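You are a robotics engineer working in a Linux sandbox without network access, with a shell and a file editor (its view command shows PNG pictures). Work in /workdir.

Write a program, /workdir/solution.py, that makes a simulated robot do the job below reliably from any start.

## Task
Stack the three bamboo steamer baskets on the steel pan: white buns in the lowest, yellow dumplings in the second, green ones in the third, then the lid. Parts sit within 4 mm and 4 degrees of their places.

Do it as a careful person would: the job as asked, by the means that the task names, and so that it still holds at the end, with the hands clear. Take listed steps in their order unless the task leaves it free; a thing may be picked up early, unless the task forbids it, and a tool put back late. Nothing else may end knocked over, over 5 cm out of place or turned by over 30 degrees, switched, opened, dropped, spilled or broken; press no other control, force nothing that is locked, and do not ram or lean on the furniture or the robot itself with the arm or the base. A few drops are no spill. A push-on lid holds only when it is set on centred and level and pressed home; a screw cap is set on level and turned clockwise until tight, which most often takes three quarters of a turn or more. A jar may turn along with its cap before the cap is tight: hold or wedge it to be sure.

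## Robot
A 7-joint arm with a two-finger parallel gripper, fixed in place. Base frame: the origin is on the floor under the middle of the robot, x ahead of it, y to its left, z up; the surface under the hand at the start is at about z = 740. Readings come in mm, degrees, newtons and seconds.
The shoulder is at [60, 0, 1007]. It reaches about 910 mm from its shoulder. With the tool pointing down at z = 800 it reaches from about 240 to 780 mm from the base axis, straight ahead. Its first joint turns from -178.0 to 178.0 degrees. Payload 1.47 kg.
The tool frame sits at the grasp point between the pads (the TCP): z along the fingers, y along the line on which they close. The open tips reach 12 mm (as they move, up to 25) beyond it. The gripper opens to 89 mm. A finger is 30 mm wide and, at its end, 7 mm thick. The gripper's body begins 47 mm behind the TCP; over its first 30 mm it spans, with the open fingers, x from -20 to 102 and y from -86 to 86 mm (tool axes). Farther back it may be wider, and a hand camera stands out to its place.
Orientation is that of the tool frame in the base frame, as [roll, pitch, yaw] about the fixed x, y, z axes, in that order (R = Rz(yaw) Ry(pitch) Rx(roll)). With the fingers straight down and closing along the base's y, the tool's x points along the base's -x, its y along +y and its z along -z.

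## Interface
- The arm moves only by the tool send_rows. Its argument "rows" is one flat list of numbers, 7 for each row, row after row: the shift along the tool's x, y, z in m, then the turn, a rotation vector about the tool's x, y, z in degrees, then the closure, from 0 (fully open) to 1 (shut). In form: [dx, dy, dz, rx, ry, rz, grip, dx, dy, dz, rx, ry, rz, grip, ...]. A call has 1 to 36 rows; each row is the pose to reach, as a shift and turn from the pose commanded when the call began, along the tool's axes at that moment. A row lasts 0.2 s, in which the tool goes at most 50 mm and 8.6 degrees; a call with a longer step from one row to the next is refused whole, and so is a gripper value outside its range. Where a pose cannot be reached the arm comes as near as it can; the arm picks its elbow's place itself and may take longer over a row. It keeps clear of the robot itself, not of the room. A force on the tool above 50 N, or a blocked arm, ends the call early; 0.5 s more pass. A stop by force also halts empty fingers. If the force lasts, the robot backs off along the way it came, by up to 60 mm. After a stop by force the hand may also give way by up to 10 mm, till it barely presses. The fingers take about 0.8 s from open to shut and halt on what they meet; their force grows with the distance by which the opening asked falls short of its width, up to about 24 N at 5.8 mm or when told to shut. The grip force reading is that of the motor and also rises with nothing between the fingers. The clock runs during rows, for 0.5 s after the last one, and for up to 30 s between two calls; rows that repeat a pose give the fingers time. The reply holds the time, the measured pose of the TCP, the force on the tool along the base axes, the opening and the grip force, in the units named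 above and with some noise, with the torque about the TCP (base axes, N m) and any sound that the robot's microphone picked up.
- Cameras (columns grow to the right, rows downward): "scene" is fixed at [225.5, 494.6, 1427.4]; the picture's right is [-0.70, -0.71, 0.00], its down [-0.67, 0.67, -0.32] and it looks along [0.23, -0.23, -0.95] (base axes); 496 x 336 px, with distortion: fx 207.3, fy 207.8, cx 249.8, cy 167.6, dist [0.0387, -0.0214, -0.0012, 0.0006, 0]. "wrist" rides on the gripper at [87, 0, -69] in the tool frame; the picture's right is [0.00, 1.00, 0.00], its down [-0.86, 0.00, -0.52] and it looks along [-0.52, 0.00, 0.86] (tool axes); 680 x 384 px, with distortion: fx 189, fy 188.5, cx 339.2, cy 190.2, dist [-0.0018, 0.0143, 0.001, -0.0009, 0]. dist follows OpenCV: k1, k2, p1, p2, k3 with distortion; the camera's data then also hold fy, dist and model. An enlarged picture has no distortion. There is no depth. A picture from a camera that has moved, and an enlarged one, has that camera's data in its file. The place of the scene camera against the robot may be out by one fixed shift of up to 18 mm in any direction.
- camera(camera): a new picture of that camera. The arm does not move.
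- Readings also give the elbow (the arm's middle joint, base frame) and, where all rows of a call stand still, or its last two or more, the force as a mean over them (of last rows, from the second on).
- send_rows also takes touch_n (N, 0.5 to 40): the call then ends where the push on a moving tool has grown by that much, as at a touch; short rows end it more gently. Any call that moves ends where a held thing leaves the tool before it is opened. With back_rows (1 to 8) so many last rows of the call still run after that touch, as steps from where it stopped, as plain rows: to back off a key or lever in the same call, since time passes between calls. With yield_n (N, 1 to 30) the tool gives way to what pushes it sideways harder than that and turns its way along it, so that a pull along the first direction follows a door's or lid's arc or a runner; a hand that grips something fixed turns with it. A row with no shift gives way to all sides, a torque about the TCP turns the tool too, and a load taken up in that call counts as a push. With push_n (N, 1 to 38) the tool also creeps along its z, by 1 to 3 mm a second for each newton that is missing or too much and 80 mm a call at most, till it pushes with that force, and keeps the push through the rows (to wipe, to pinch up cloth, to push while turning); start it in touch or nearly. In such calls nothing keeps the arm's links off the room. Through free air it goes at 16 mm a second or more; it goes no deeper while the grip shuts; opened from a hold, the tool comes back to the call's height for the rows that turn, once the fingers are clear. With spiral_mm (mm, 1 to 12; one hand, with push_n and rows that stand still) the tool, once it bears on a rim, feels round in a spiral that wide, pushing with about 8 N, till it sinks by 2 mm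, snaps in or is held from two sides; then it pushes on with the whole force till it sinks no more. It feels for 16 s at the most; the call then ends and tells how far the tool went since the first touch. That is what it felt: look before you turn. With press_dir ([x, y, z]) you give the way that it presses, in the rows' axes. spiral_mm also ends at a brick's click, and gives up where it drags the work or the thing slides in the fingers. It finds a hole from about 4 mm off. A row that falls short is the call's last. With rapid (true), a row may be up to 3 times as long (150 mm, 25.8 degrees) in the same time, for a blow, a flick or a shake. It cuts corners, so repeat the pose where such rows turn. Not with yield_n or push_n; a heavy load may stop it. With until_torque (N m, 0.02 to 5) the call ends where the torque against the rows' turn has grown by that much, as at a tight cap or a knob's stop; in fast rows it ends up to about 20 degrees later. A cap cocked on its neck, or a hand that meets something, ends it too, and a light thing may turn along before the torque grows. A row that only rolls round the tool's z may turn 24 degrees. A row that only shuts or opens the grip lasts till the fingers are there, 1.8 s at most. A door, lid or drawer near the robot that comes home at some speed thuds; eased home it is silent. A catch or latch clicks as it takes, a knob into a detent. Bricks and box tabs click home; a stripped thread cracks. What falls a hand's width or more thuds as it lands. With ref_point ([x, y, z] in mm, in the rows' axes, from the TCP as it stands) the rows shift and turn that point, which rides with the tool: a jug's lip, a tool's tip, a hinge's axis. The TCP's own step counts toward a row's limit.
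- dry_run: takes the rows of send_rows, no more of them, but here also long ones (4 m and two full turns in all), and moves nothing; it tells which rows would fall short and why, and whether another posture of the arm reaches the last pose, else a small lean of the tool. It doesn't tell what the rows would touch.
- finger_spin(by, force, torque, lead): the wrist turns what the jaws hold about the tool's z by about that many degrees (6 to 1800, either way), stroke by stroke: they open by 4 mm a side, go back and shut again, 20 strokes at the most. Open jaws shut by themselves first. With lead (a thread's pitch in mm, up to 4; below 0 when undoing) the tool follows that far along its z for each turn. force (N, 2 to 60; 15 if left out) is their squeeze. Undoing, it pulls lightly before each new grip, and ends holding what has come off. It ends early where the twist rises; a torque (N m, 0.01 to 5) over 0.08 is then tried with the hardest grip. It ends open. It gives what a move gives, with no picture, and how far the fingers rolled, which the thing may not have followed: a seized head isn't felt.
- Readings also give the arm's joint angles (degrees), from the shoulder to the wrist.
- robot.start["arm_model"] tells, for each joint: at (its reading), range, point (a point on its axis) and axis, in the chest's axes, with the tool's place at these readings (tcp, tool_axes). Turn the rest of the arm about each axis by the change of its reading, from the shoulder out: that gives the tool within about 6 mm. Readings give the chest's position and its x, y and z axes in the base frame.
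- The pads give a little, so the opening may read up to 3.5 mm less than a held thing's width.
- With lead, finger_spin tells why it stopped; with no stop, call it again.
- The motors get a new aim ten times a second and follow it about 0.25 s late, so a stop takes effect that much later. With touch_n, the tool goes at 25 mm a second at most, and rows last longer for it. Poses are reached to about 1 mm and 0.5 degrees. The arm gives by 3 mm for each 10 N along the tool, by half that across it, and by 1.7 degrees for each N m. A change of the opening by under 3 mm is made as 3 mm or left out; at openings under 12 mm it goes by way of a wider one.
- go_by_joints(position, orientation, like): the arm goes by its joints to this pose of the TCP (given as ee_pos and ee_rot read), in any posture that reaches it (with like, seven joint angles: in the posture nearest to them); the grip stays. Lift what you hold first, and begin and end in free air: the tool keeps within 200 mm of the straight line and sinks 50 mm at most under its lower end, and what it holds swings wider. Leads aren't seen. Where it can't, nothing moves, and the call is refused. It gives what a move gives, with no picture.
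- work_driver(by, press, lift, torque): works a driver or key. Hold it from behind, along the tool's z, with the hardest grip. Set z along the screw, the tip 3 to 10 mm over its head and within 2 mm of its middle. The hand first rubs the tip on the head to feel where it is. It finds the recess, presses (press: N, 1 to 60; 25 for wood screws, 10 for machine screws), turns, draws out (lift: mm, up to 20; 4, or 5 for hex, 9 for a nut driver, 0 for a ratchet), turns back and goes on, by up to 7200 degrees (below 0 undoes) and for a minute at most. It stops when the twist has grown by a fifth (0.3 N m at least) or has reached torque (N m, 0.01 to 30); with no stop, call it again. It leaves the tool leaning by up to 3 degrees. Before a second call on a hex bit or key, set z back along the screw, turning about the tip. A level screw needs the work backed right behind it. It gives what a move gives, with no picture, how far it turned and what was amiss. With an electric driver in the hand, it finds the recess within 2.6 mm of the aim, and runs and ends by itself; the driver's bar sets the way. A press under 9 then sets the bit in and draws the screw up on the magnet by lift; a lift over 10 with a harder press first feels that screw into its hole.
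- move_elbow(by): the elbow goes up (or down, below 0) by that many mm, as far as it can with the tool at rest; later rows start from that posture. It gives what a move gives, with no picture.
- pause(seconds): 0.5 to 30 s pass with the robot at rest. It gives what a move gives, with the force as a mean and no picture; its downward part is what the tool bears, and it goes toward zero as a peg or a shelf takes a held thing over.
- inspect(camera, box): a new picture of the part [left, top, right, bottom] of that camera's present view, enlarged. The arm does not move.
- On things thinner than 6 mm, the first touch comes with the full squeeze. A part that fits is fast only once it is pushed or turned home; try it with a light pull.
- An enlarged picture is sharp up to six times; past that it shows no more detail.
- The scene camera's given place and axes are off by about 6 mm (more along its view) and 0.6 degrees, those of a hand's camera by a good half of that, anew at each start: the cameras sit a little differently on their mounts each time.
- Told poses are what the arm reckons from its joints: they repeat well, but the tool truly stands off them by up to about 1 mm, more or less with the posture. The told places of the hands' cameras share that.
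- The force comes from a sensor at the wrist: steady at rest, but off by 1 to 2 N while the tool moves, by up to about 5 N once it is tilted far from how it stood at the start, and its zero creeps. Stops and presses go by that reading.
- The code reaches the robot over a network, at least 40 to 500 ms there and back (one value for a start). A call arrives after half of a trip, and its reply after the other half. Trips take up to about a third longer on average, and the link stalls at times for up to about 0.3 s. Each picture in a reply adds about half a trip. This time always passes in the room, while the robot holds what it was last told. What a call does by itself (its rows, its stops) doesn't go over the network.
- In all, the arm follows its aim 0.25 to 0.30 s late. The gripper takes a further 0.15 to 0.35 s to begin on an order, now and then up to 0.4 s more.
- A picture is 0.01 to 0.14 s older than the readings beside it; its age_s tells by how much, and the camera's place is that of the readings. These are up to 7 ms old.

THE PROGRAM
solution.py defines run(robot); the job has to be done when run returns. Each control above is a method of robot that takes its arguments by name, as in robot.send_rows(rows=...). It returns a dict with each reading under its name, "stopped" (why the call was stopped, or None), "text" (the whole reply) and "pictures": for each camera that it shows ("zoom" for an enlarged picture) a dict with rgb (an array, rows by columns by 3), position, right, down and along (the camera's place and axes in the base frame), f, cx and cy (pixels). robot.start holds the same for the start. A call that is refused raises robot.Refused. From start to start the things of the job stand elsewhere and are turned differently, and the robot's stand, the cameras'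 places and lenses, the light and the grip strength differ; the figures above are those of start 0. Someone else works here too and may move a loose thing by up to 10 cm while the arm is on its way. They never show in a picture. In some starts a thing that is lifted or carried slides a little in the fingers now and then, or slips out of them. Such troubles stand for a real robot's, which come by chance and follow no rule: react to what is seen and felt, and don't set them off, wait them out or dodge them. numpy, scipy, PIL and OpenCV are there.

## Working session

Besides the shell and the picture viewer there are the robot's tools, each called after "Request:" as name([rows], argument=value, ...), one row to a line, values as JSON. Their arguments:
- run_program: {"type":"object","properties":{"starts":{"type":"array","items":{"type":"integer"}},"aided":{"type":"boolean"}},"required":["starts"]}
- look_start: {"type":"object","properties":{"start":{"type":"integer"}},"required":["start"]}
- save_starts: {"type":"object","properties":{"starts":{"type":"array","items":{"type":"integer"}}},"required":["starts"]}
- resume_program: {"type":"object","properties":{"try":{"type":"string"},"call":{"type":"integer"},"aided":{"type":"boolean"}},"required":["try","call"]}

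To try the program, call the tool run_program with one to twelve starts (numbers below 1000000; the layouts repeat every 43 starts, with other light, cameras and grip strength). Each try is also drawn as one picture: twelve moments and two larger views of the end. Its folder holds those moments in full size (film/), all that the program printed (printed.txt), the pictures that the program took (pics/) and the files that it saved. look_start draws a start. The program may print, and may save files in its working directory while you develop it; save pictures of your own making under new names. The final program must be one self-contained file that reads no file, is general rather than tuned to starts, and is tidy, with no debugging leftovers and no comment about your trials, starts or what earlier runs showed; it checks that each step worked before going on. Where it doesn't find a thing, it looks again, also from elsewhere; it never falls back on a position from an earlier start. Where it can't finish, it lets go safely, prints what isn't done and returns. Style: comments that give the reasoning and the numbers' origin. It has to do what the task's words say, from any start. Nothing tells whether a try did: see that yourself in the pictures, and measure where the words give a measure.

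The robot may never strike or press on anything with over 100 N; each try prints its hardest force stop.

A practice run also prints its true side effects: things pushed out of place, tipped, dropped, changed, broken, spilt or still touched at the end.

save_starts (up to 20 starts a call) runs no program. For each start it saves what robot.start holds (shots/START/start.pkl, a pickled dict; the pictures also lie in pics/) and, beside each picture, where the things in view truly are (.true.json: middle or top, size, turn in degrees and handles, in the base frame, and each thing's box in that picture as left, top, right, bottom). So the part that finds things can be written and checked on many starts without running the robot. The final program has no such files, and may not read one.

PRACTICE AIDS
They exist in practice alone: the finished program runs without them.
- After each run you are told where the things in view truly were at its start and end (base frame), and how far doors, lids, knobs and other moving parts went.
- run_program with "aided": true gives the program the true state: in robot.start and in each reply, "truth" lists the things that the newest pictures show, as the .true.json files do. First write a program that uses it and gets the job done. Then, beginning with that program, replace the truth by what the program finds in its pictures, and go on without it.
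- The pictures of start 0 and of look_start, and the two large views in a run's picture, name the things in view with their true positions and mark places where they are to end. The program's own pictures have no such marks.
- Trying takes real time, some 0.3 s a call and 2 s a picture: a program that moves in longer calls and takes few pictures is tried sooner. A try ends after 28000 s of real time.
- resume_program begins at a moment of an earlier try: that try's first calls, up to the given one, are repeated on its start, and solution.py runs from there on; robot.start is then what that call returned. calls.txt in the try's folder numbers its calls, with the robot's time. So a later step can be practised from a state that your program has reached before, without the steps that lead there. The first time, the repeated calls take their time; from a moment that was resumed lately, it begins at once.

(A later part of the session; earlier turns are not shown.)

View /workdir/dev/m0.png

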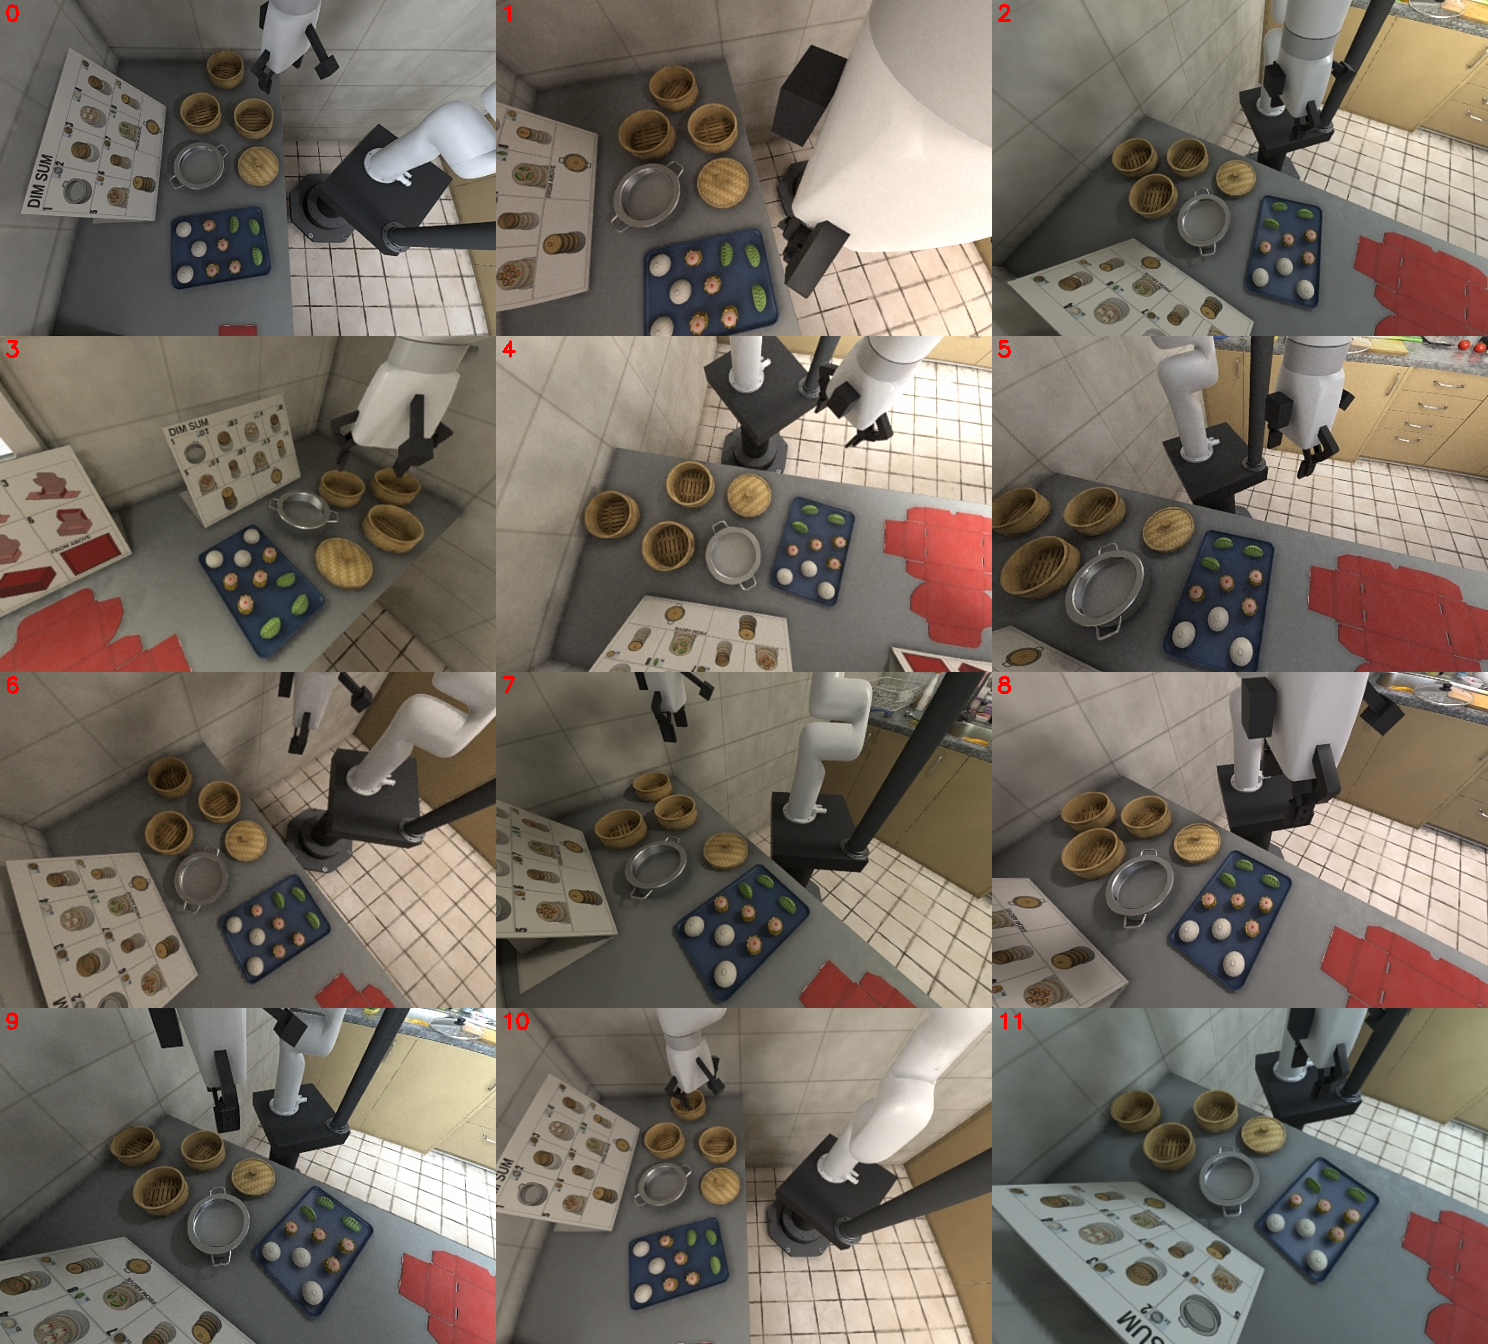

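View /workdir/dev/m1.png

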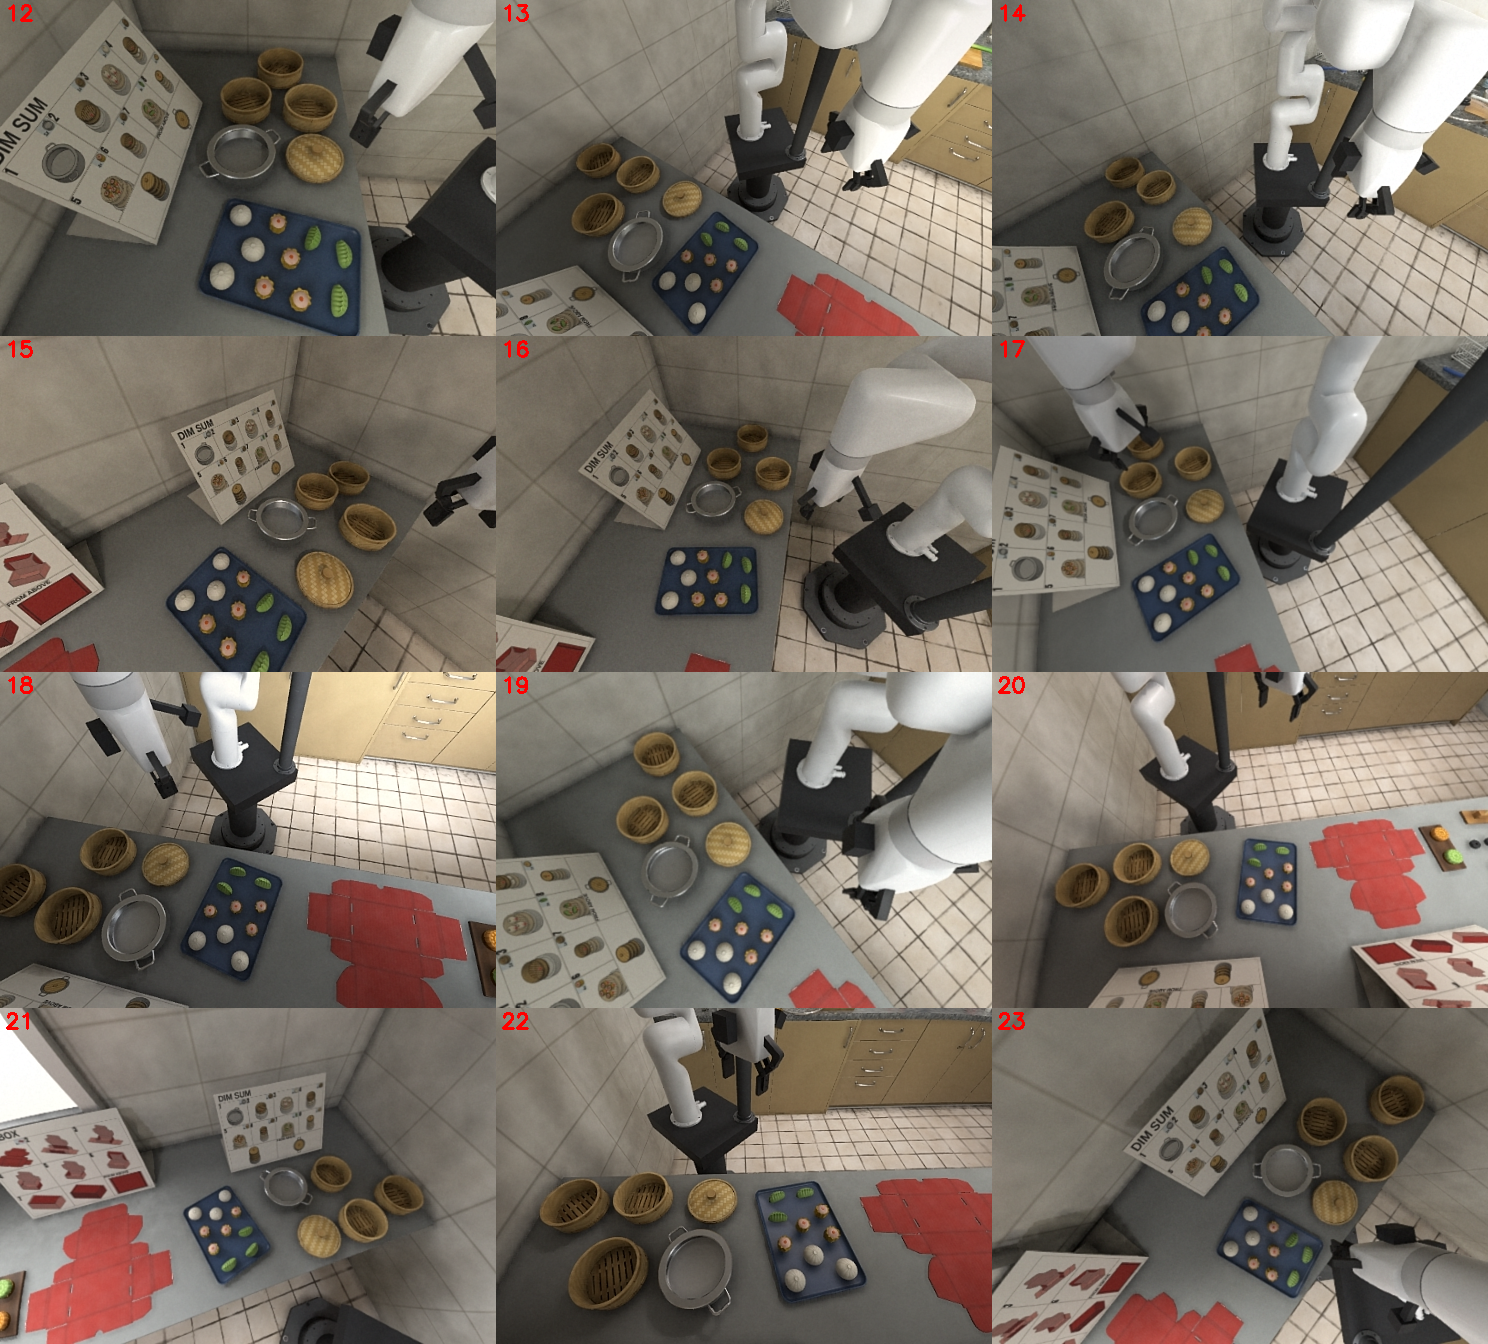

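```bash
cd /workdir && cat > solution.py <<'E'
import numpy as np, cv2
from scipy.spatial.transform import Rotation as Rot
def run(robot):
    for box in ([205,55,335,170],[210,65,275,120],[265,60,330,115],[215,105,280,165],[265,100,330,160],[255,165,325,215],[295,205,350,255],[335,190,395,250],[180,180,280,280]):
        r=robot.inspect(camera='scene',box=box)
        print(r['pictures']['zoom']['rgb'].shape)
    print(r['text'])
    print(r.keys())
E
```

```text
(no output)
```

Request:
run_program(starts=[21], aided=true)

```text
start 21: the program ran to its end; ended at 3 s after 9 calls; force stops 0; side effects: none; picture: runs/005_start21/film.png
truly, at the start (base frame, mm): steel steamer pan middle [419.0, 525.0, 767.0], turned -7.0 degrees; bamboo basket middle [423.0, 243.0, 768.0], turned -42.0 degrees; pork bun middle [183.0, 777.0, 759.0], turned -39.0 degrees; pork bun middle [291.0, 716.0, 759.0], turned -27.0 degrees; pork bun middle [216.0, 709.0, 759.0], turned -15.0 degrees; bamboo basket middle [558.0, 387.0, 768.0], turned -27.0 degrees; open dumpling middle [144.0, 707.0, 760.0], turned -39.0 degrees; open dumpling middle [252.0, 646.0, 760.0], turned -27.0 degrees; open dumpling middle [111.0, 651.0, 760.0], turned -15.0 degrees; open dumpling middle [180.0, 644.0, 760.0], turned -3.0 degrees; bamboo basket middle [582.0, 144.0, 768.0], turned -140.0 degrees; crescent dumpling middle [209.0, 583.0, 758.0], turned -39.0 degrees; crescent dumpling middle [94.0, 581.0, 758.0], turned -27.0 degrees; crescent dumpling middle [166.0, 536.0, 758.0], turned -15.0 degrees; woven steamer lid middle [311.0, 357.0, 766.0], turned 133.0 degrees; red gift box right front ear middle [-117.0, 756.0, 741.0], turned to -0.0 degrees (shut 90.0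, open 0.0)
truly, at the end (base frame, mm): steel steamer pan middle [419.0, 525.0, 767.0], turned -7.0 degrees; bamboo basket middle [423.0, 243.0, 768.0], turned -42.0 degrees; pork bun middle [183.0, 777.0, 759.0], turned -39.0 degrees; pork bun middle [291.0, 716.0, 759.0], turned -27.0 degrees; pork bun middle [216.0, 709.0, 759.0], turned -15.0 degrees; bamboo basket middle [558.0, 387.0, 768.0], turned -27.0 degrees; open dumpling middle [144.0, 707.0, 760.0], turned -39.0 degrees; open dumpling middle [252.0, 646.0, 760.0], turned -27.0 degrees; open dumpling middle [111.0, 651.0, 760.0], turned -15.0 degrees; open dumpling middle [180.0, 644.0, 760.0], turned -3.0 degrees; bamboo basket middle [582.0, 144.0, 768.0], turned -140.0 degrees; crescent dumpling middle [209.0, 583.0, 758.0], turned -39.0 degrees; crescent dumpling middle [94.0, 581.0, 758.0], turned -27.0 degrees; crescent dumpling middle [166.0, 536.0, 758.0], turned -15.0 degrees; woven steamer lid middle [311.0, 357.0, 766.0], turned 133.0 degrees; red gift box right front ear middle [-117.0, 756.0, 741.0], turned to -0.0 degrees (shut 90.0, open 0.0)
truly, parts that move: red gift box right front ear turns from 90 (shut) to 0 (open) degrees: -0 at the start, -0 to -0 on the way, -0 at the end
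(331, 496, 3)
(331, 496, 3)
(331, 496, 3)
(331, 496, 3)
(331, 496, 3)
(331, 496, 3)
(331, 496, 3)
(331, 496, 3)
(331, 496, 3)
3.35 times; it has an f, cx and cy of its own
dict_keys(['stopped', 'text', '3.35 times; it has an f, cx and cy of its own', 'truth', 'pictures'])
```

```bash
cd /workdir && ls -R runs/005_start21 | head -50; cat runs/005_start21/calls.txt; python3 -c "
import cv2,glob,numpy as np
f=sorted(glob.glob('runs/005_start21/pics/*zoom*.png'))
ims=[cv2.imread(x) for x in f]
cv2.imwrite('dev/z.png',np.vstack([np.hstack(ims[r*3:r*3+3]) for r in range(3)]))"
```

```text
runs/005_start21:
calls.txt
film
film.png
pics
printed.txt
solution.py

runs/005_start21/film:
00_0s.png
01_0s.png
02_0s.png
03_0s.png
04_0s.png
05_0s.png
06_3s.png
07_3s.png
08_3s.png
09_3s.png
10_3s.png
11_3s.png

runs/005_start21/pics:
000_scene.json
000_scene.png
000_wrist.json
000_wrist.png
001_zoom.json
001_zoom.png
002_zoom.json
002_zoom.png
003_zoom.json
003_zoom.png
004_zoom.json
004_zoom.png
005_zoom.json
005_zoom.png
006_zoom.json
006_zoom.png
007_zoom.json
007_zoom.png
008_zoom.json
008_zoom.png
009_zoom.json
009_zoom.png
1 0.1 s inspect
2 0.5 s inspect
3 0.8 s inspect
4 1.1 s inspect
5 1.4 s inspect
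6 1.7 s inspect
7 2.0 s inspect
8 2.4 s inspect
9 2.7 s inspect
```

View /workdir/dev/z.png

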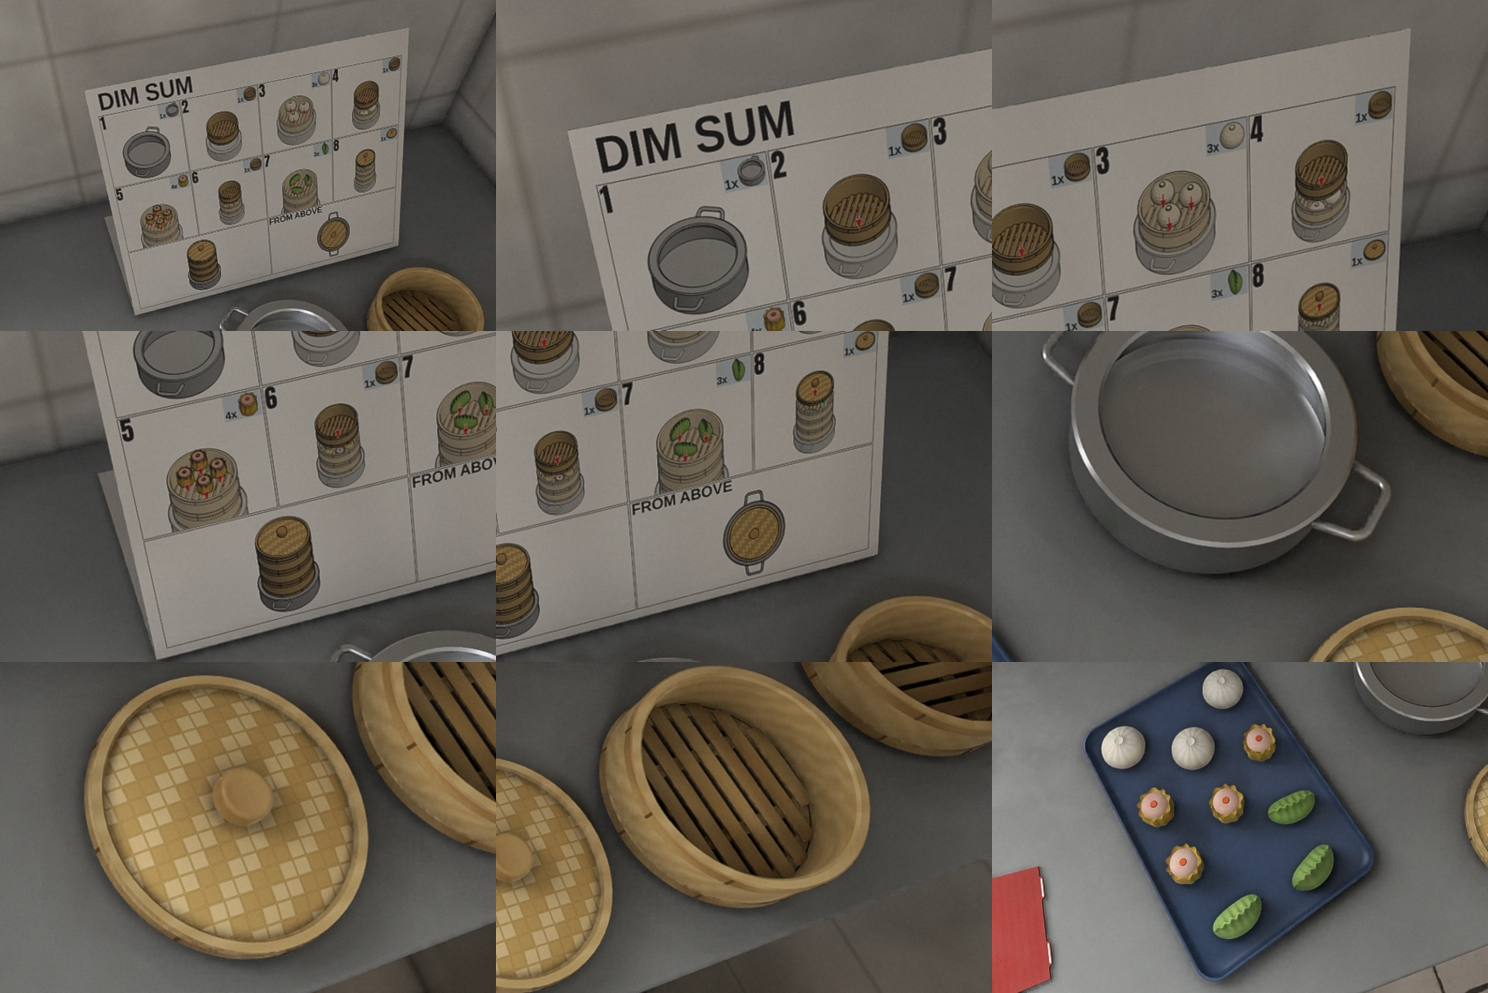

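View /workdir/runs/005_start21/film.png

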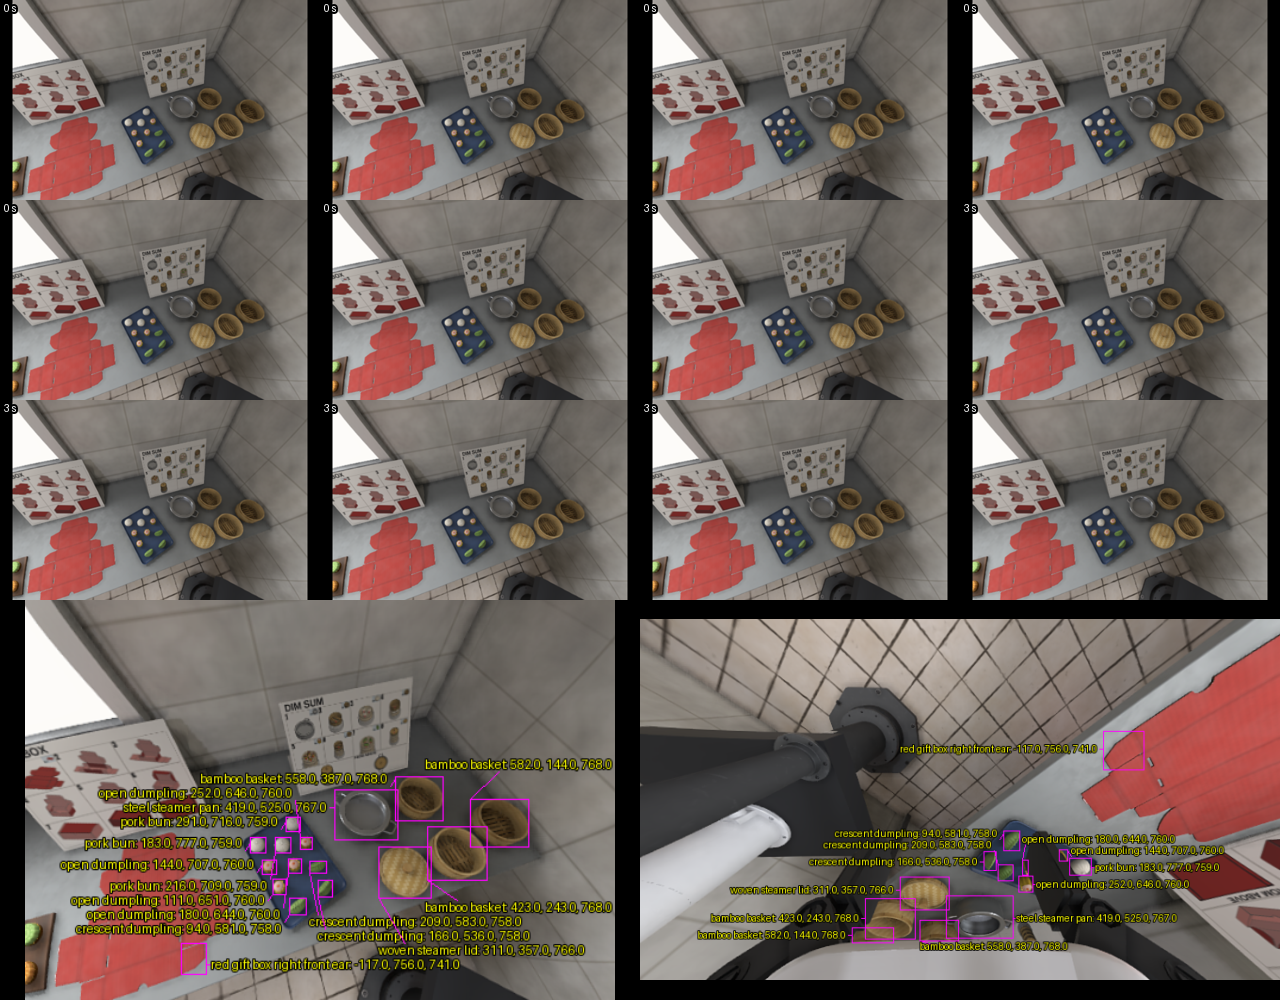

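```bash
cd /workdir && cat > dev/lib0.py <<'E'
import numpy as np, cv2, pickle
from scipy.spatial.transform import Rotation as Rot
def RR(r): return Rot.from_euler('xyz',r['ee_rot'],degrees=True).as_matrix()
def tool(yaw,lean=0.0,roll=0.0):
    """yaw: heading (deg) in which the camera looks (camera trails behind); lean: fingers point toward heading"""
    R0=np.diag([-1.,1,-1])
    return Rot.from_euler('z',yaw,degrees=True).as_matrix()@Rot.from_euler('y',-lean,degrees=True).as_matrix()@Rot.from_euler('x',roll,degrees=True).as_matrix()@R0
class A:
    def __init__(s,robot):
        s.robot=robot; s.r=robot.start; s.p=np.array(s.r['ee_pos'],float); s.R=RR(s.r); s.g=0.; s.log=[]
    def rows(s,p,R,g,step=40,dstep=7,hold=0):
        d=s.R.T@(p-s.p); rv=Rot.from_matrix(s.R.T@R).as_rotvec(degrees=True)
        n=int(max(1,np.ceil(np.linalg.norm(d)/step),np.ceil(np.linalg.norm(rv)/dstep)))
        rows=[list(d*k/n/1000)+list(rv*k/n)+[g] for k in range(1,n+1)]
        return rows+[rows[-1]]*hold
    def go(s,p=None,R=None,g=None,step=40,dstep=7,hold=0,**kw):
        p=s.p if p is None else np.array(p,float); R=s.R if R is None else R; g=s.g if g is None else g
        rows=s.rows(p,R,g,step,dstep,hold)
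        r=s.robot.send_rows(rows=[float(x) for row in rows for x in row],**kw)
        s.r=r; s.g=g
        if r['stopped']:
            print('STOP',r['stopped']); s.p=np.array(r['ee_pos'],float); s.R=RR(r)
        else: s.p=p; s.R=R
        return r
    def err(s):
        return np.round(np.array(s.r['ee_pos'])-s.p,1), np.round(Rot.from_matrix(RR(s.r)@s.R.T).as_rotvec(degrees=True),2)
    def zoom(s,P,half,cam=None):
        """enlarge about the base point P, half-width in mm"""
        c=cam or s.r['pictures']['wrist']
        d=np.array(P)-c['position']; z=d@c['along']
        u=c['cx']+c['f']*(d@c['right'])/z; v=c['cy']+c['f']*(d@c['down'])/z
        h=c['f']*half/z
        r=s.robot.inspect(camera='wrist',box=[int(max(0,u-h)),int(max(0,v-h*.565)),int(min(680,u+h)),int(min(384,v+h*.565))])
        return r['pictures']['zoom']
def truth(r,name): return [t for t in r['truth'] if name in t['name']]
E
cat > dev/e1.py <<'E'
def run(robot):
    a=A(robot)
    T=robot.start['truth']
    print([ (t['name'],t['centre']) for t in T if 'leaf' in t['name'] or 'pan' in t['name']])
    pan=np.array(truth(robot.start,'pan')[0]['centre'])
    r=a.go([pan[0]-20,pan[1]-20,960],tool(45,35))
    print(r['text']); print(r.keys(), r['pictures'].keys()); print(a.err())
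    print([ t for t in r['truth'] if 'leaf' in t['name']])
    for box in ([200,0,480,158],[230,30,343,94],[320,30,433,94],[230,90,343,154],[320,90,433,154]):
        z=robot.inspect(camera='wrist',box=box)
    print({k:v for k,v in z['pictures']['zoom'].items() if k!='rgb'}, z['pictures']['zoom']['rgb'].shape)
    print({k:v for k,v in r['pictures']['wrist'].items() if k!='rgb'})
    r=robot.dry_run(rows=[0.6,0,0,0,0,0,0, -0.6,0,0,0,0,0,0])
    print(r['text'], r.keys())
E
cat dev/lib0.py dev/e1.py > solution.py
```

```text
(no output)
```

Request:
run_program(starts=[17], aided=true)

```text
start 17: the program crashed; ended at 3 s after 6 calls; force stops 0; side effects: none; picture: runs/006_start17/film.png
truly, at the start (base frame, mm): steel steamer pan middle [454.0, 348.0, 767.0], turned -7.0 degrees; bamboo basket middle [467.0, 74.0, 768.0], turned -32.0 degrees; pork bun middle [251.0, 596.0, 759.0], turned -41.0 degrees; pork bun middle [358.0, 532.0, 759.0], turned -29.0 degrees; pork bun middle [283.0, 527.0, 759.0], turned -17.0 degrees; bamboo basket middle [605.0, 232.0, 768.0], turned -26.0 degrees; open dumpling middle [210.0, 527.0, 760.0], turned -41.0 degrees; open dumpling middle [317.0, 464.0, 760.0], turned -29.0 degrees; open dumpling middle [176.0, 472.0, 760.0], turned -17.0 degrees; open dumpling middle [245.0, 463.0, 760.0], turned -5.0 degrees; bamboo basket middle [713.0, 70.0, 768.0], turned -37.0 degrees; crescent dumpling middle [272.0, 402.0, 758.0], turned -41.0 degrees; crescent dumpling middle [157.0, 403.0, 758.0], turned -29.0 degrees; crescent dumpling middle [228.0, 356.0, 758.0], turned -17.0 degrees; woven steamer lid middle [331.0, 220.0, 766.0], turned 134.0 degrees; dim sum leaflet middle [652.0, 500.0, 873.0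], turned -43.0 degrees
truly, at the end (base frame, mm): steel steamer pan middle [454.0, 348.0, 767.0], turned -7.0 degrees; bamboo basket middle [467.0, 74.0, 768.0], turned -32.0 degrees; pork bun middle [251.0, 596.0, 759.0], turned -41.0 degrees; pork bun middle [358.0, 532.0, 759.0], turned -29.0 degrees; pork bun middle [283.0, 527.0, 759.0], turned -17.0 degrees; bamboo basket middle [605.0, 232.0, 768.0], turned -26.0 degrees; open dumpling middle [210.0, 527.0, 760.0], turned -41.0 degrees; open dumpling middle [317.0, 464.0, 760.0], turned -29.0 degrees; open dumpling middle [176.0, 472.0, 760.0], turned -17.0 degrees; open dumpling middle [245.0, 463.0, 760.0], turned -5.0 degrees; bamboo basket middle [713.0, 70.0, 768.0], turned -37.0 degrees; crescent dumpling middle [272.0, 402.0, 758.0], turned -41.0 degrees; crescent dumpling middle [157.0, 403.0, 758.0], turned -29.0 degrees; crescent dumpling middle [228.0, 356.0, 758.0], turned -17.0 degrees; woven steamer lid middle [331.0, 220.0, 766.0], turned 134.0 degrees; dim sum leaflet middle [652.0, 500.0, 873.0], turned -43.0 degrees
[('steel steamer pan', [454.0, 348.0, 767.0]), ('dim sum leaflet', [652.0, 500.0, 873.0])]
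time_s: 2.4
ee_pos: [433.9, 328.3, 960.2]
ee_rot: [-179.6, 34.9, -134.7]
force: [0.0, 0.2, 0.1]
wrist_torque: [-0.02, 0.0, -0.01]
finger_gap: 88.8
grasp_force: 0.0
joint angles: [70.1, -12.5, -30.8, 145.3, -13.5, 11.0, -174.7]
elbow: [78.9, -26.9, 1302.8]
joints allow a turn about the tool's z of: [360.0, -40.0]
chest position: [0.2, 0.2, 1007.0]
chest axes: [[1.0, 0.0, 0.0], [0.0, 1.0, 0.0], [0.0, 0.0, 1.0]]
dict_keys(['stopped', 'text', 'time_s', 'ee_pos', 'ee_rot', 'force', 'wrist_torque', 'finger_gap', 'grasp_force', 'joint angles', 'elbow', "joints allow a turn about the tool's z of", 'chest position', 'chest axes', 'truth', 'pictures']) dict_keys([])
(array([-0.1,  0.3,  0.2]), array([-0.3 , -0.16,  0.07]))
[{'name': 'dim sum leaflet', 'centre': [652.0, 500.0, 873.0], 'size': [420.0, 193.0, 265.0], 'yaw': -43.0, 'tilt': 0, 'foot_top_z': [740.0, 1005.0]}]
{'position': array([354.4, 249.8, 968.2]), 'right': array([-0.7074,  0.7068, -0.0027]), 'down': array([0.284 , 0.2877, 0.9146]), 'along': array([ 0.6473,  0.6462, -0.4043]), 'f': 1131.5, 'cx': 116.4, 'cy': 602.0, 'age_s': 0.027} (385, 680, 3)
Traceback (most recent call last):
  File "solution.py", line 47, in run
    print({k:v for k,v in r['pictures']['wrist'].items() if k!='rgb'})
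                          ~~~~~~~~~~~~~^^^^^^^^^
KeyError: 'wrist'
```

```bash
cd /workdir && cat > dev/mz.py <<'E'
import cv2,glob,numpy as np,sys
# usage: mz.py run cols idx...
d=glob.glob(f'runs/{sys.argv[1]}_*')[0]; cols=int(sys.argv[2])
f=sorted(glob.glob(d+'/pics/*.png'))
if len(sys.argv)>3: f=[x for i in sys.argv[3:] for x in f if int(x.split('/')[-1][:3])==int(i)]
else: f=f[2:]
ims=[]
for x in f:
    im=cv2.imread(x); c=np.zeros((385,680,3),np.uint8); h,w=im.shape[:2]; c[:min(h,385),:min(w,680)]=im[:385,:680]
    cv2.putText(c,x.split('/')[-1][:3],(5,20),0,0.6,(0,0,255),2); ims.append(c)
while len(ims)%cols: ims.append(np.zeros_like(ims[0]))
cv2.imwrite('dev/z.png',np.vstack([np.hstack(ims[r*cols:r*cols+cols]) for r in range(len(ims)//cols)]))
E
python3 dev/mz.py 006 2
```

```text
(no output)
```

View /workdir/dev/z.png

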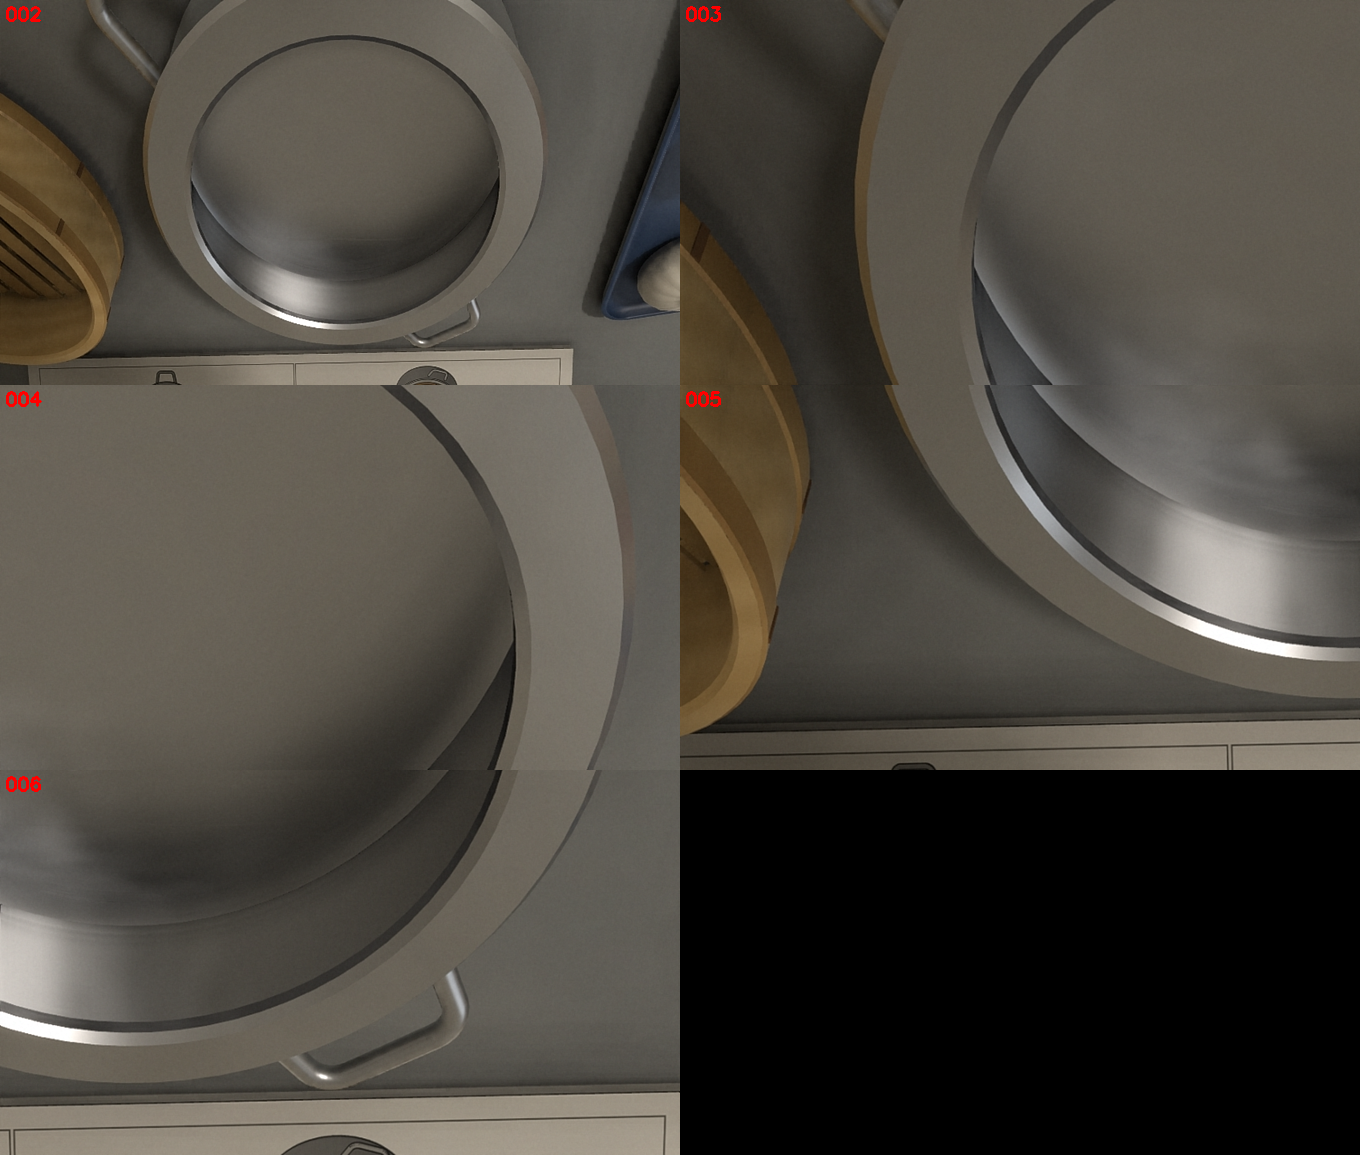

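```bash
cd /workdir && python3 - <<'E'
s=open('dev/lib0.py').read()
s=s.replace("c=cam or s.r['pictures']['wrist']","R=RR(s.r); c=dict(position=np.array(s.r['ee_pos'])+R@[87,0,-69],right=R@[0,1,0],down=R@[-.857,0,-.515],along=R@[-.515,0,.857],f=189,cx=339,cy=190)")
s=s.replace("return r['pictures']['zoom']","s.log.append((dict(s.r),r['pictures']['zoom'],r.get('truth'))); return r['pictures']['zoom']")
open('dev/lib0.py','w').write(s)
E
cat > dev/e1.py <<'E'
def run(robot):
    a=A(robot)
    pan=np.array(truth(robot.start,'pan')[0]['centre'])
    n=np.array([.682,.731,0]); l=np.array([.731,-.682,0]); c=np.array([652,500,740.])
    def L(u,t): return c+l*u-n*96.5*(1-t)+np.array([0,0,265*t])
    a.go([pan[0],pan[1],1000],tool(47,40))
    a.go(L(0,.6)-n*150+[0,0,60],tool(47,45))
    a.zoom(L(0,.5),270)
    for u,t in [(-50,.73),(50,.73),(150,.73),(-150,.45),(50,.45),(-100,.17),(100,.17)]:
        a.go(L(u,t)-n*110+[0,0,75],tool(47,45))
        a.zoom(L(u,t),85)
    a.go([pan[0],pan[1],1000],tool(47,0))
    # side views
    for name,i in (('basket',0),('lid',0),('pan',0)):
        P=np.array(truth(robot.start,name)[i]['centre'])
        h=np.degrees(np.arctan2(P[1],P[0]-60)); u=np.array([np.cos(np.radians(h)),np.sin(np.radians(h)),0])
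        a.go(P+u*60+[0,0,170],tool(h,0))
        a.zoom(P,150)
        print(name,a.err())
    pickle.dump(a.log,open('log.pkl','wb'))
    r=robot.dry_run(rows=[0.6,0,0,0,0,0,0, -0.6,0,0,0,0,0,0])
    print(r['text'], r.keys())
E
cat dev/lib0.py dev/e1.py > solution.py
```

```text
(no output)
```

Request:
run_program(starts=[17], aided=true)

```text
start 17: the program ran to its end; ended at 28 s after 25 calls; force stops 0; side effects: none; picture: runs/007_start17/film.png
truly, at the start (base frame, mm): steel steamer pan middle [454.0, 348.0, 767.0], turned -7.0 degrees; bamboo basket middle [467.0, 74.0, 768.0], turned -32.0 degrees; pork bun middle [251.0, 596.0, 759.0], turned -41.0 degrees; pork bun middle [358.0, 532.0, 759.0], turned -29.0 degrees; pork bun middle [283.0, 527.0, 759.0], turned -17.0 degrees; bamboo basket middle [605.0, 232.0, 768.0], turned -26.0 degrees; open dumpling middle [210.0, 527.0, 760.0], turned -41.0 degrees; open dumpling middle [317.0, 464.0, 760.0], turned -29.0 degrees; open dumpling middle [176.0, 472.0, 760.0], turned -17.0 degrees; open dumpling middle [245.0, 463.0, 760.0], turned -5.0 degrees; bamboo basket middle [713.0, 70.0, 768.0], turned -37.0 degrees; crescent dumpling middle [272.0, 402.0, 758.0], turned -41.0 degrees; crescent dumpling middle [157.0, 403.0, 758.0], turned -29.0 degrees; crescent dumpling middle [228.0, 356.0, 758.0], turned -17.0 degrees; woven steamer lid middle [331.0, 220.0, 766.0], turned 134.0 degrees; dim sum leaflet middle [652.0, 500.0, 873.0], turned -43.0 degrees
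truly, at the end (base frame, mm): steel steamer pan middle [454.0, 348.0, 767.0], turned -7.0 degrees; bamboo basket middle [467.0, 74.0, 768.0], turned -32.0 degrees; pork bun middle [251.0, 596.0, 759.0], turned -41.0 degrees; pork bun middle [358.0, 532.0, 759.0], turned -29.0 degrees; pork bun middle [283.0, 527.0, 759.0], turned -17.0 degrees; bamboo basket middle [605.0, 232.0, 768.0], turned -26.0 degrees; open dumpling middle [210.0, 527.0, 760.0], turned -41.0 degrees; open dumpling middle [317.0, 464.0, 760.0], turned -29.0 degrees; open dumpling middle [176.0, 472.0, 760.0], turned -17.0 degrees; open dumpling middle [245.0, 463.0, 760.0], turned -5.0 degrees; bamboo basket middle [713.0, 70.0, 768.0], turned -37.0 degrees; crescent dumpling middle [272.0, 402.0, 758.0], turned -41.0 degrees; crescent dumpling middle [157.0, 403.0, 758.0], turned -29.0 degrees; crescent dumpling middle [228.0, 356.0, 758.0], turned -17.0 degrees; woven steamer lid middle [331.0, 220.0, 766.0], turned 134.0 degrees; dim sum leaflet middle [652.0, 500.0, 873.0], turned -43.0 degrees
basket (array([0.2, 0.3, 0.4]), array([ 0.12, -0.08, -0.1 ]))
lid (array([ 0.7, -0. ,  0.2]), array([0.01, 0.14, 0.13]))
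pan (array([ 1.2, -0.4, -0.3]), array([ 0.14, -0.01, -0.15]))
would fall short: row 1, 2 (row 1: the arm would meet the robot's body; short by 199.0 mm and 0.0 degrees; no clear posture reaches the last pose from here) dict_keys(['stopped', 'text', 'would fall short', 'truth', 'pictures'])
```

```bash
cd /workdir && ls runs/007_start17 runs/007_start17/pics | tr '\n' ' '; python3 - <<'E'
import cv2,glob,numpy as np
f=sorted(glob.glob('runs/007_start17/pics/*zoom.png'))
ims=[cv2.convertScaleAbs(cv2.imread(x)[::-1,::-1],alpha=1.4) for x in f[:8]]
ims=[cv2.resize(i,(680,385)) for i in ims]
cv2.imwrite('dev/z.png',np.vstack([np.hstack(ims[r*2:r*2+2]) for r in range(4)]))
E
```

```text
runs/007_start17: calls.txt film film.png log.pkl pics printed.txt solution.py  runs/007_start17/pics: 000_scene.json 000_scene.png 000_wrist.json 000_wrist.png 003_zoom.json 003_zoom.png 006_zoom.json 006_zoom.png 008_zoom.json 008_zoom.png 010_zoom.json 010_zoom.png 013_zoom.json 013_zoom.png 015_zoom.json 015_zoom.png 017_zoom.json 017_zoom.png 020_zoom.json 020_zoom.png 024_zoom.json 024_zoom.png 026_zoom.json 026_zoom.png 028_zoom.json 028_zoom.png 
```

View /workdir/dev/z.png

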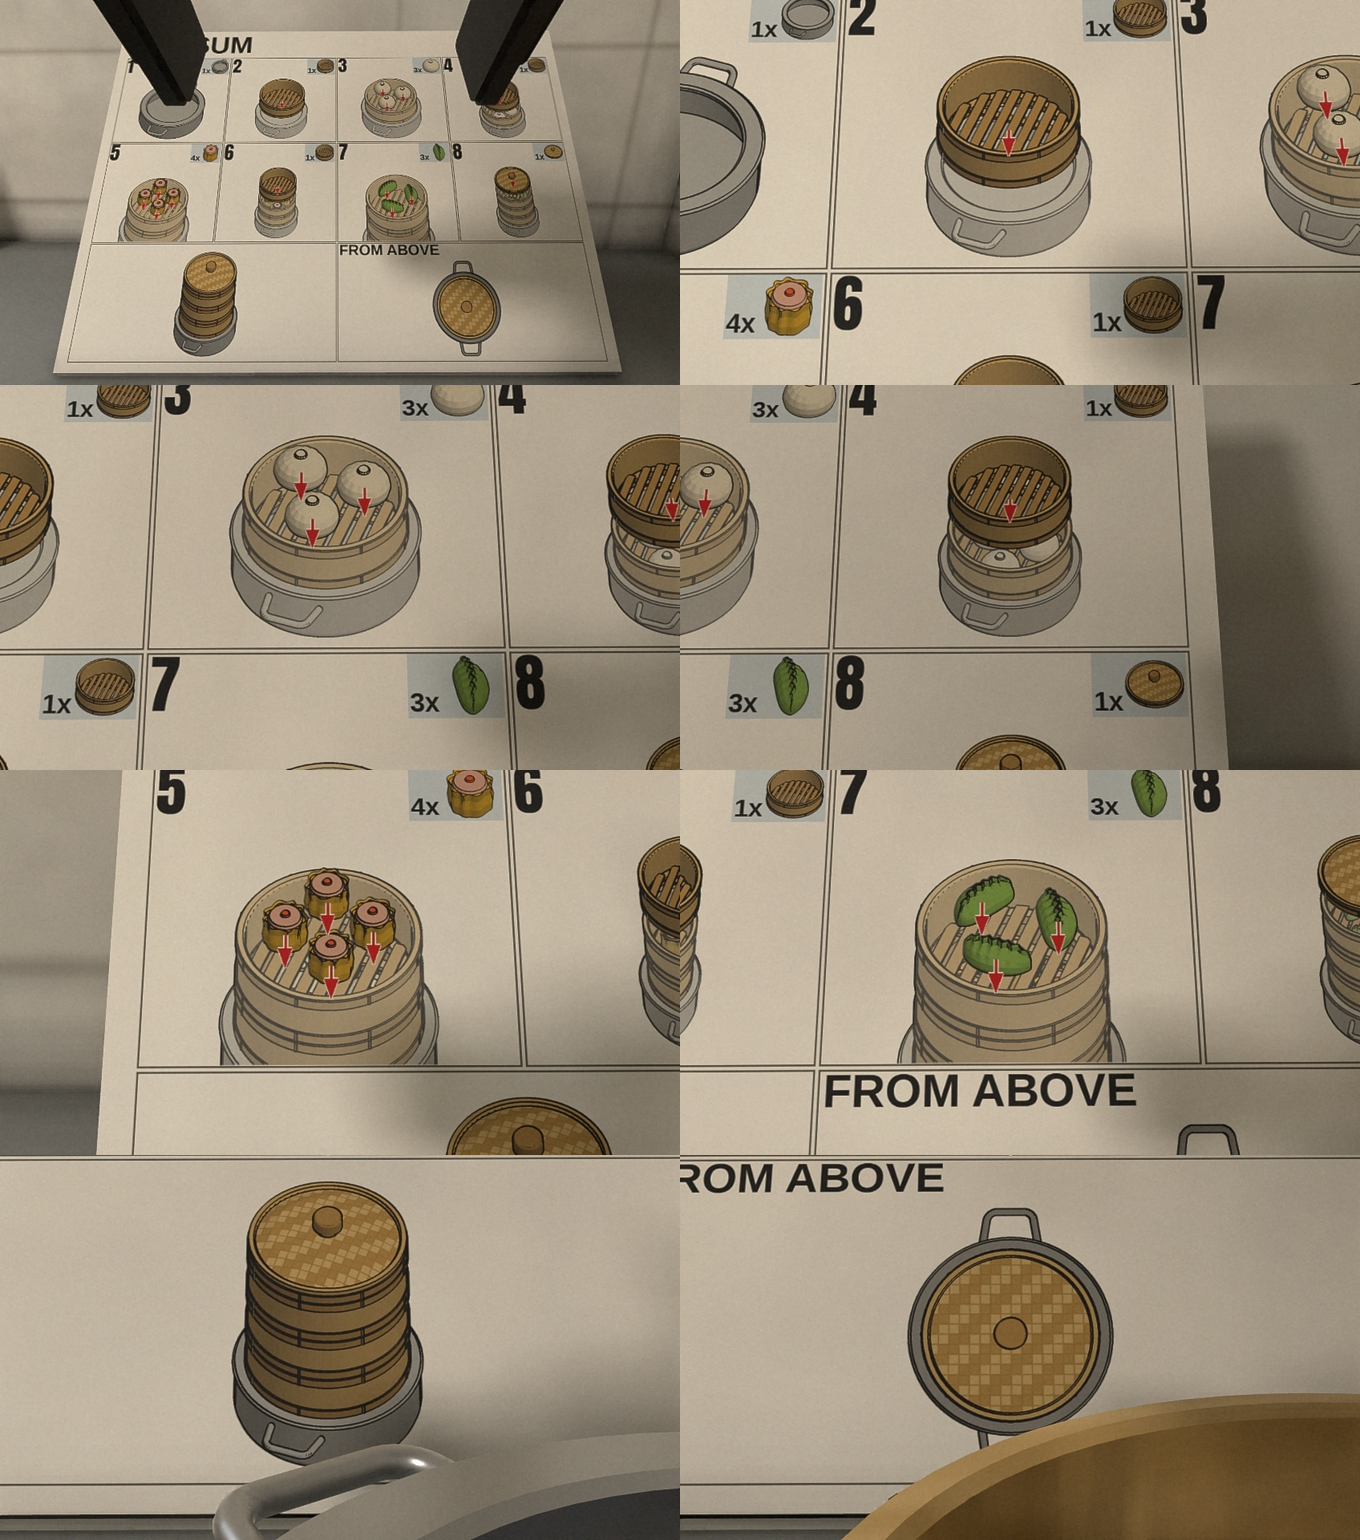

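```bash
cd /workdir && cat > dev/rect.py <<'E'
import pickle,numpy as np,cv2
from scipy.optimize import least_squares
log=pickle.load(open('runs/007_start17/log.pkl','rb'))
def proj(c,P):
    d=P-c['position']; z=d@c['along']
    return np.stack([c['cx']+c['f']*(d@c['right'])/z,c['cy']+c['f']*(d@c['down'])/z],-1)
c=log[0][1]; H,W=c['rgb'].shape[:2]; print(H,W)
# leaflet corners in flipped picture (resized to 680x385)
px=np.array([[121,31],[549,33],[622,372],[53,374]],float)*[W/680,H/385]; px=np.array([W-1,H-1])-px
from scipy.spatial.transform import Rotation as Rot
def frame(x):
    R=Rot.from_euler('xz',[x[3],x[4]],degrees=True).as_matrix(); return np.array(x[:3]),R[:,0],R[:,1]
def res(x):
    o,u,v=frame(x); h=x[5]
    P=np.array([o-210*u+h*v,o+210*u+h*v,o+210*u,o-210*u])
    return (proj(c,P)-px).ravel()
s=least_squares(res,[586,429,740,65,-43,290]); print(s.x,s.fun.round(1))
o,u,v=frame(s.x)
out=[]
for i,(a,b) in zip((2,4,5),((50,.73),(-150,.45),(50,.45))):
    c=log[i][1]; b=b*s.x[5]
    X,Y=np.meshgrid(np.arange(-45,45,1/6),np.arange(45,-45,-1/6))
    P=o+(X+a)[...,None]*u+(Y+b-4)[...,None]*v
    m=proj(c,P).astype(np.float32)
    im=cv2.remap(c['rgb'][:,:,::-1],m[...,0],m[...,1],cv2.INTER_CUBIC)
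    out.append(cv2.convertScaleAbs(im,alpha=1.4))
cv2.imwrite('dev/leaf.png',np.hstack(out))
E
python3 dev/rect.py; python3 dev/mz.py 007 2 24 26 28
```

```text
385 680
[583.08243143 429.26554786 748.34710849  60.54442108 -42.53965133
 297.7370696 ] [-0.7 -1.7 -0.7  1.7  0.5  0.6  0.5 -0.6]
```

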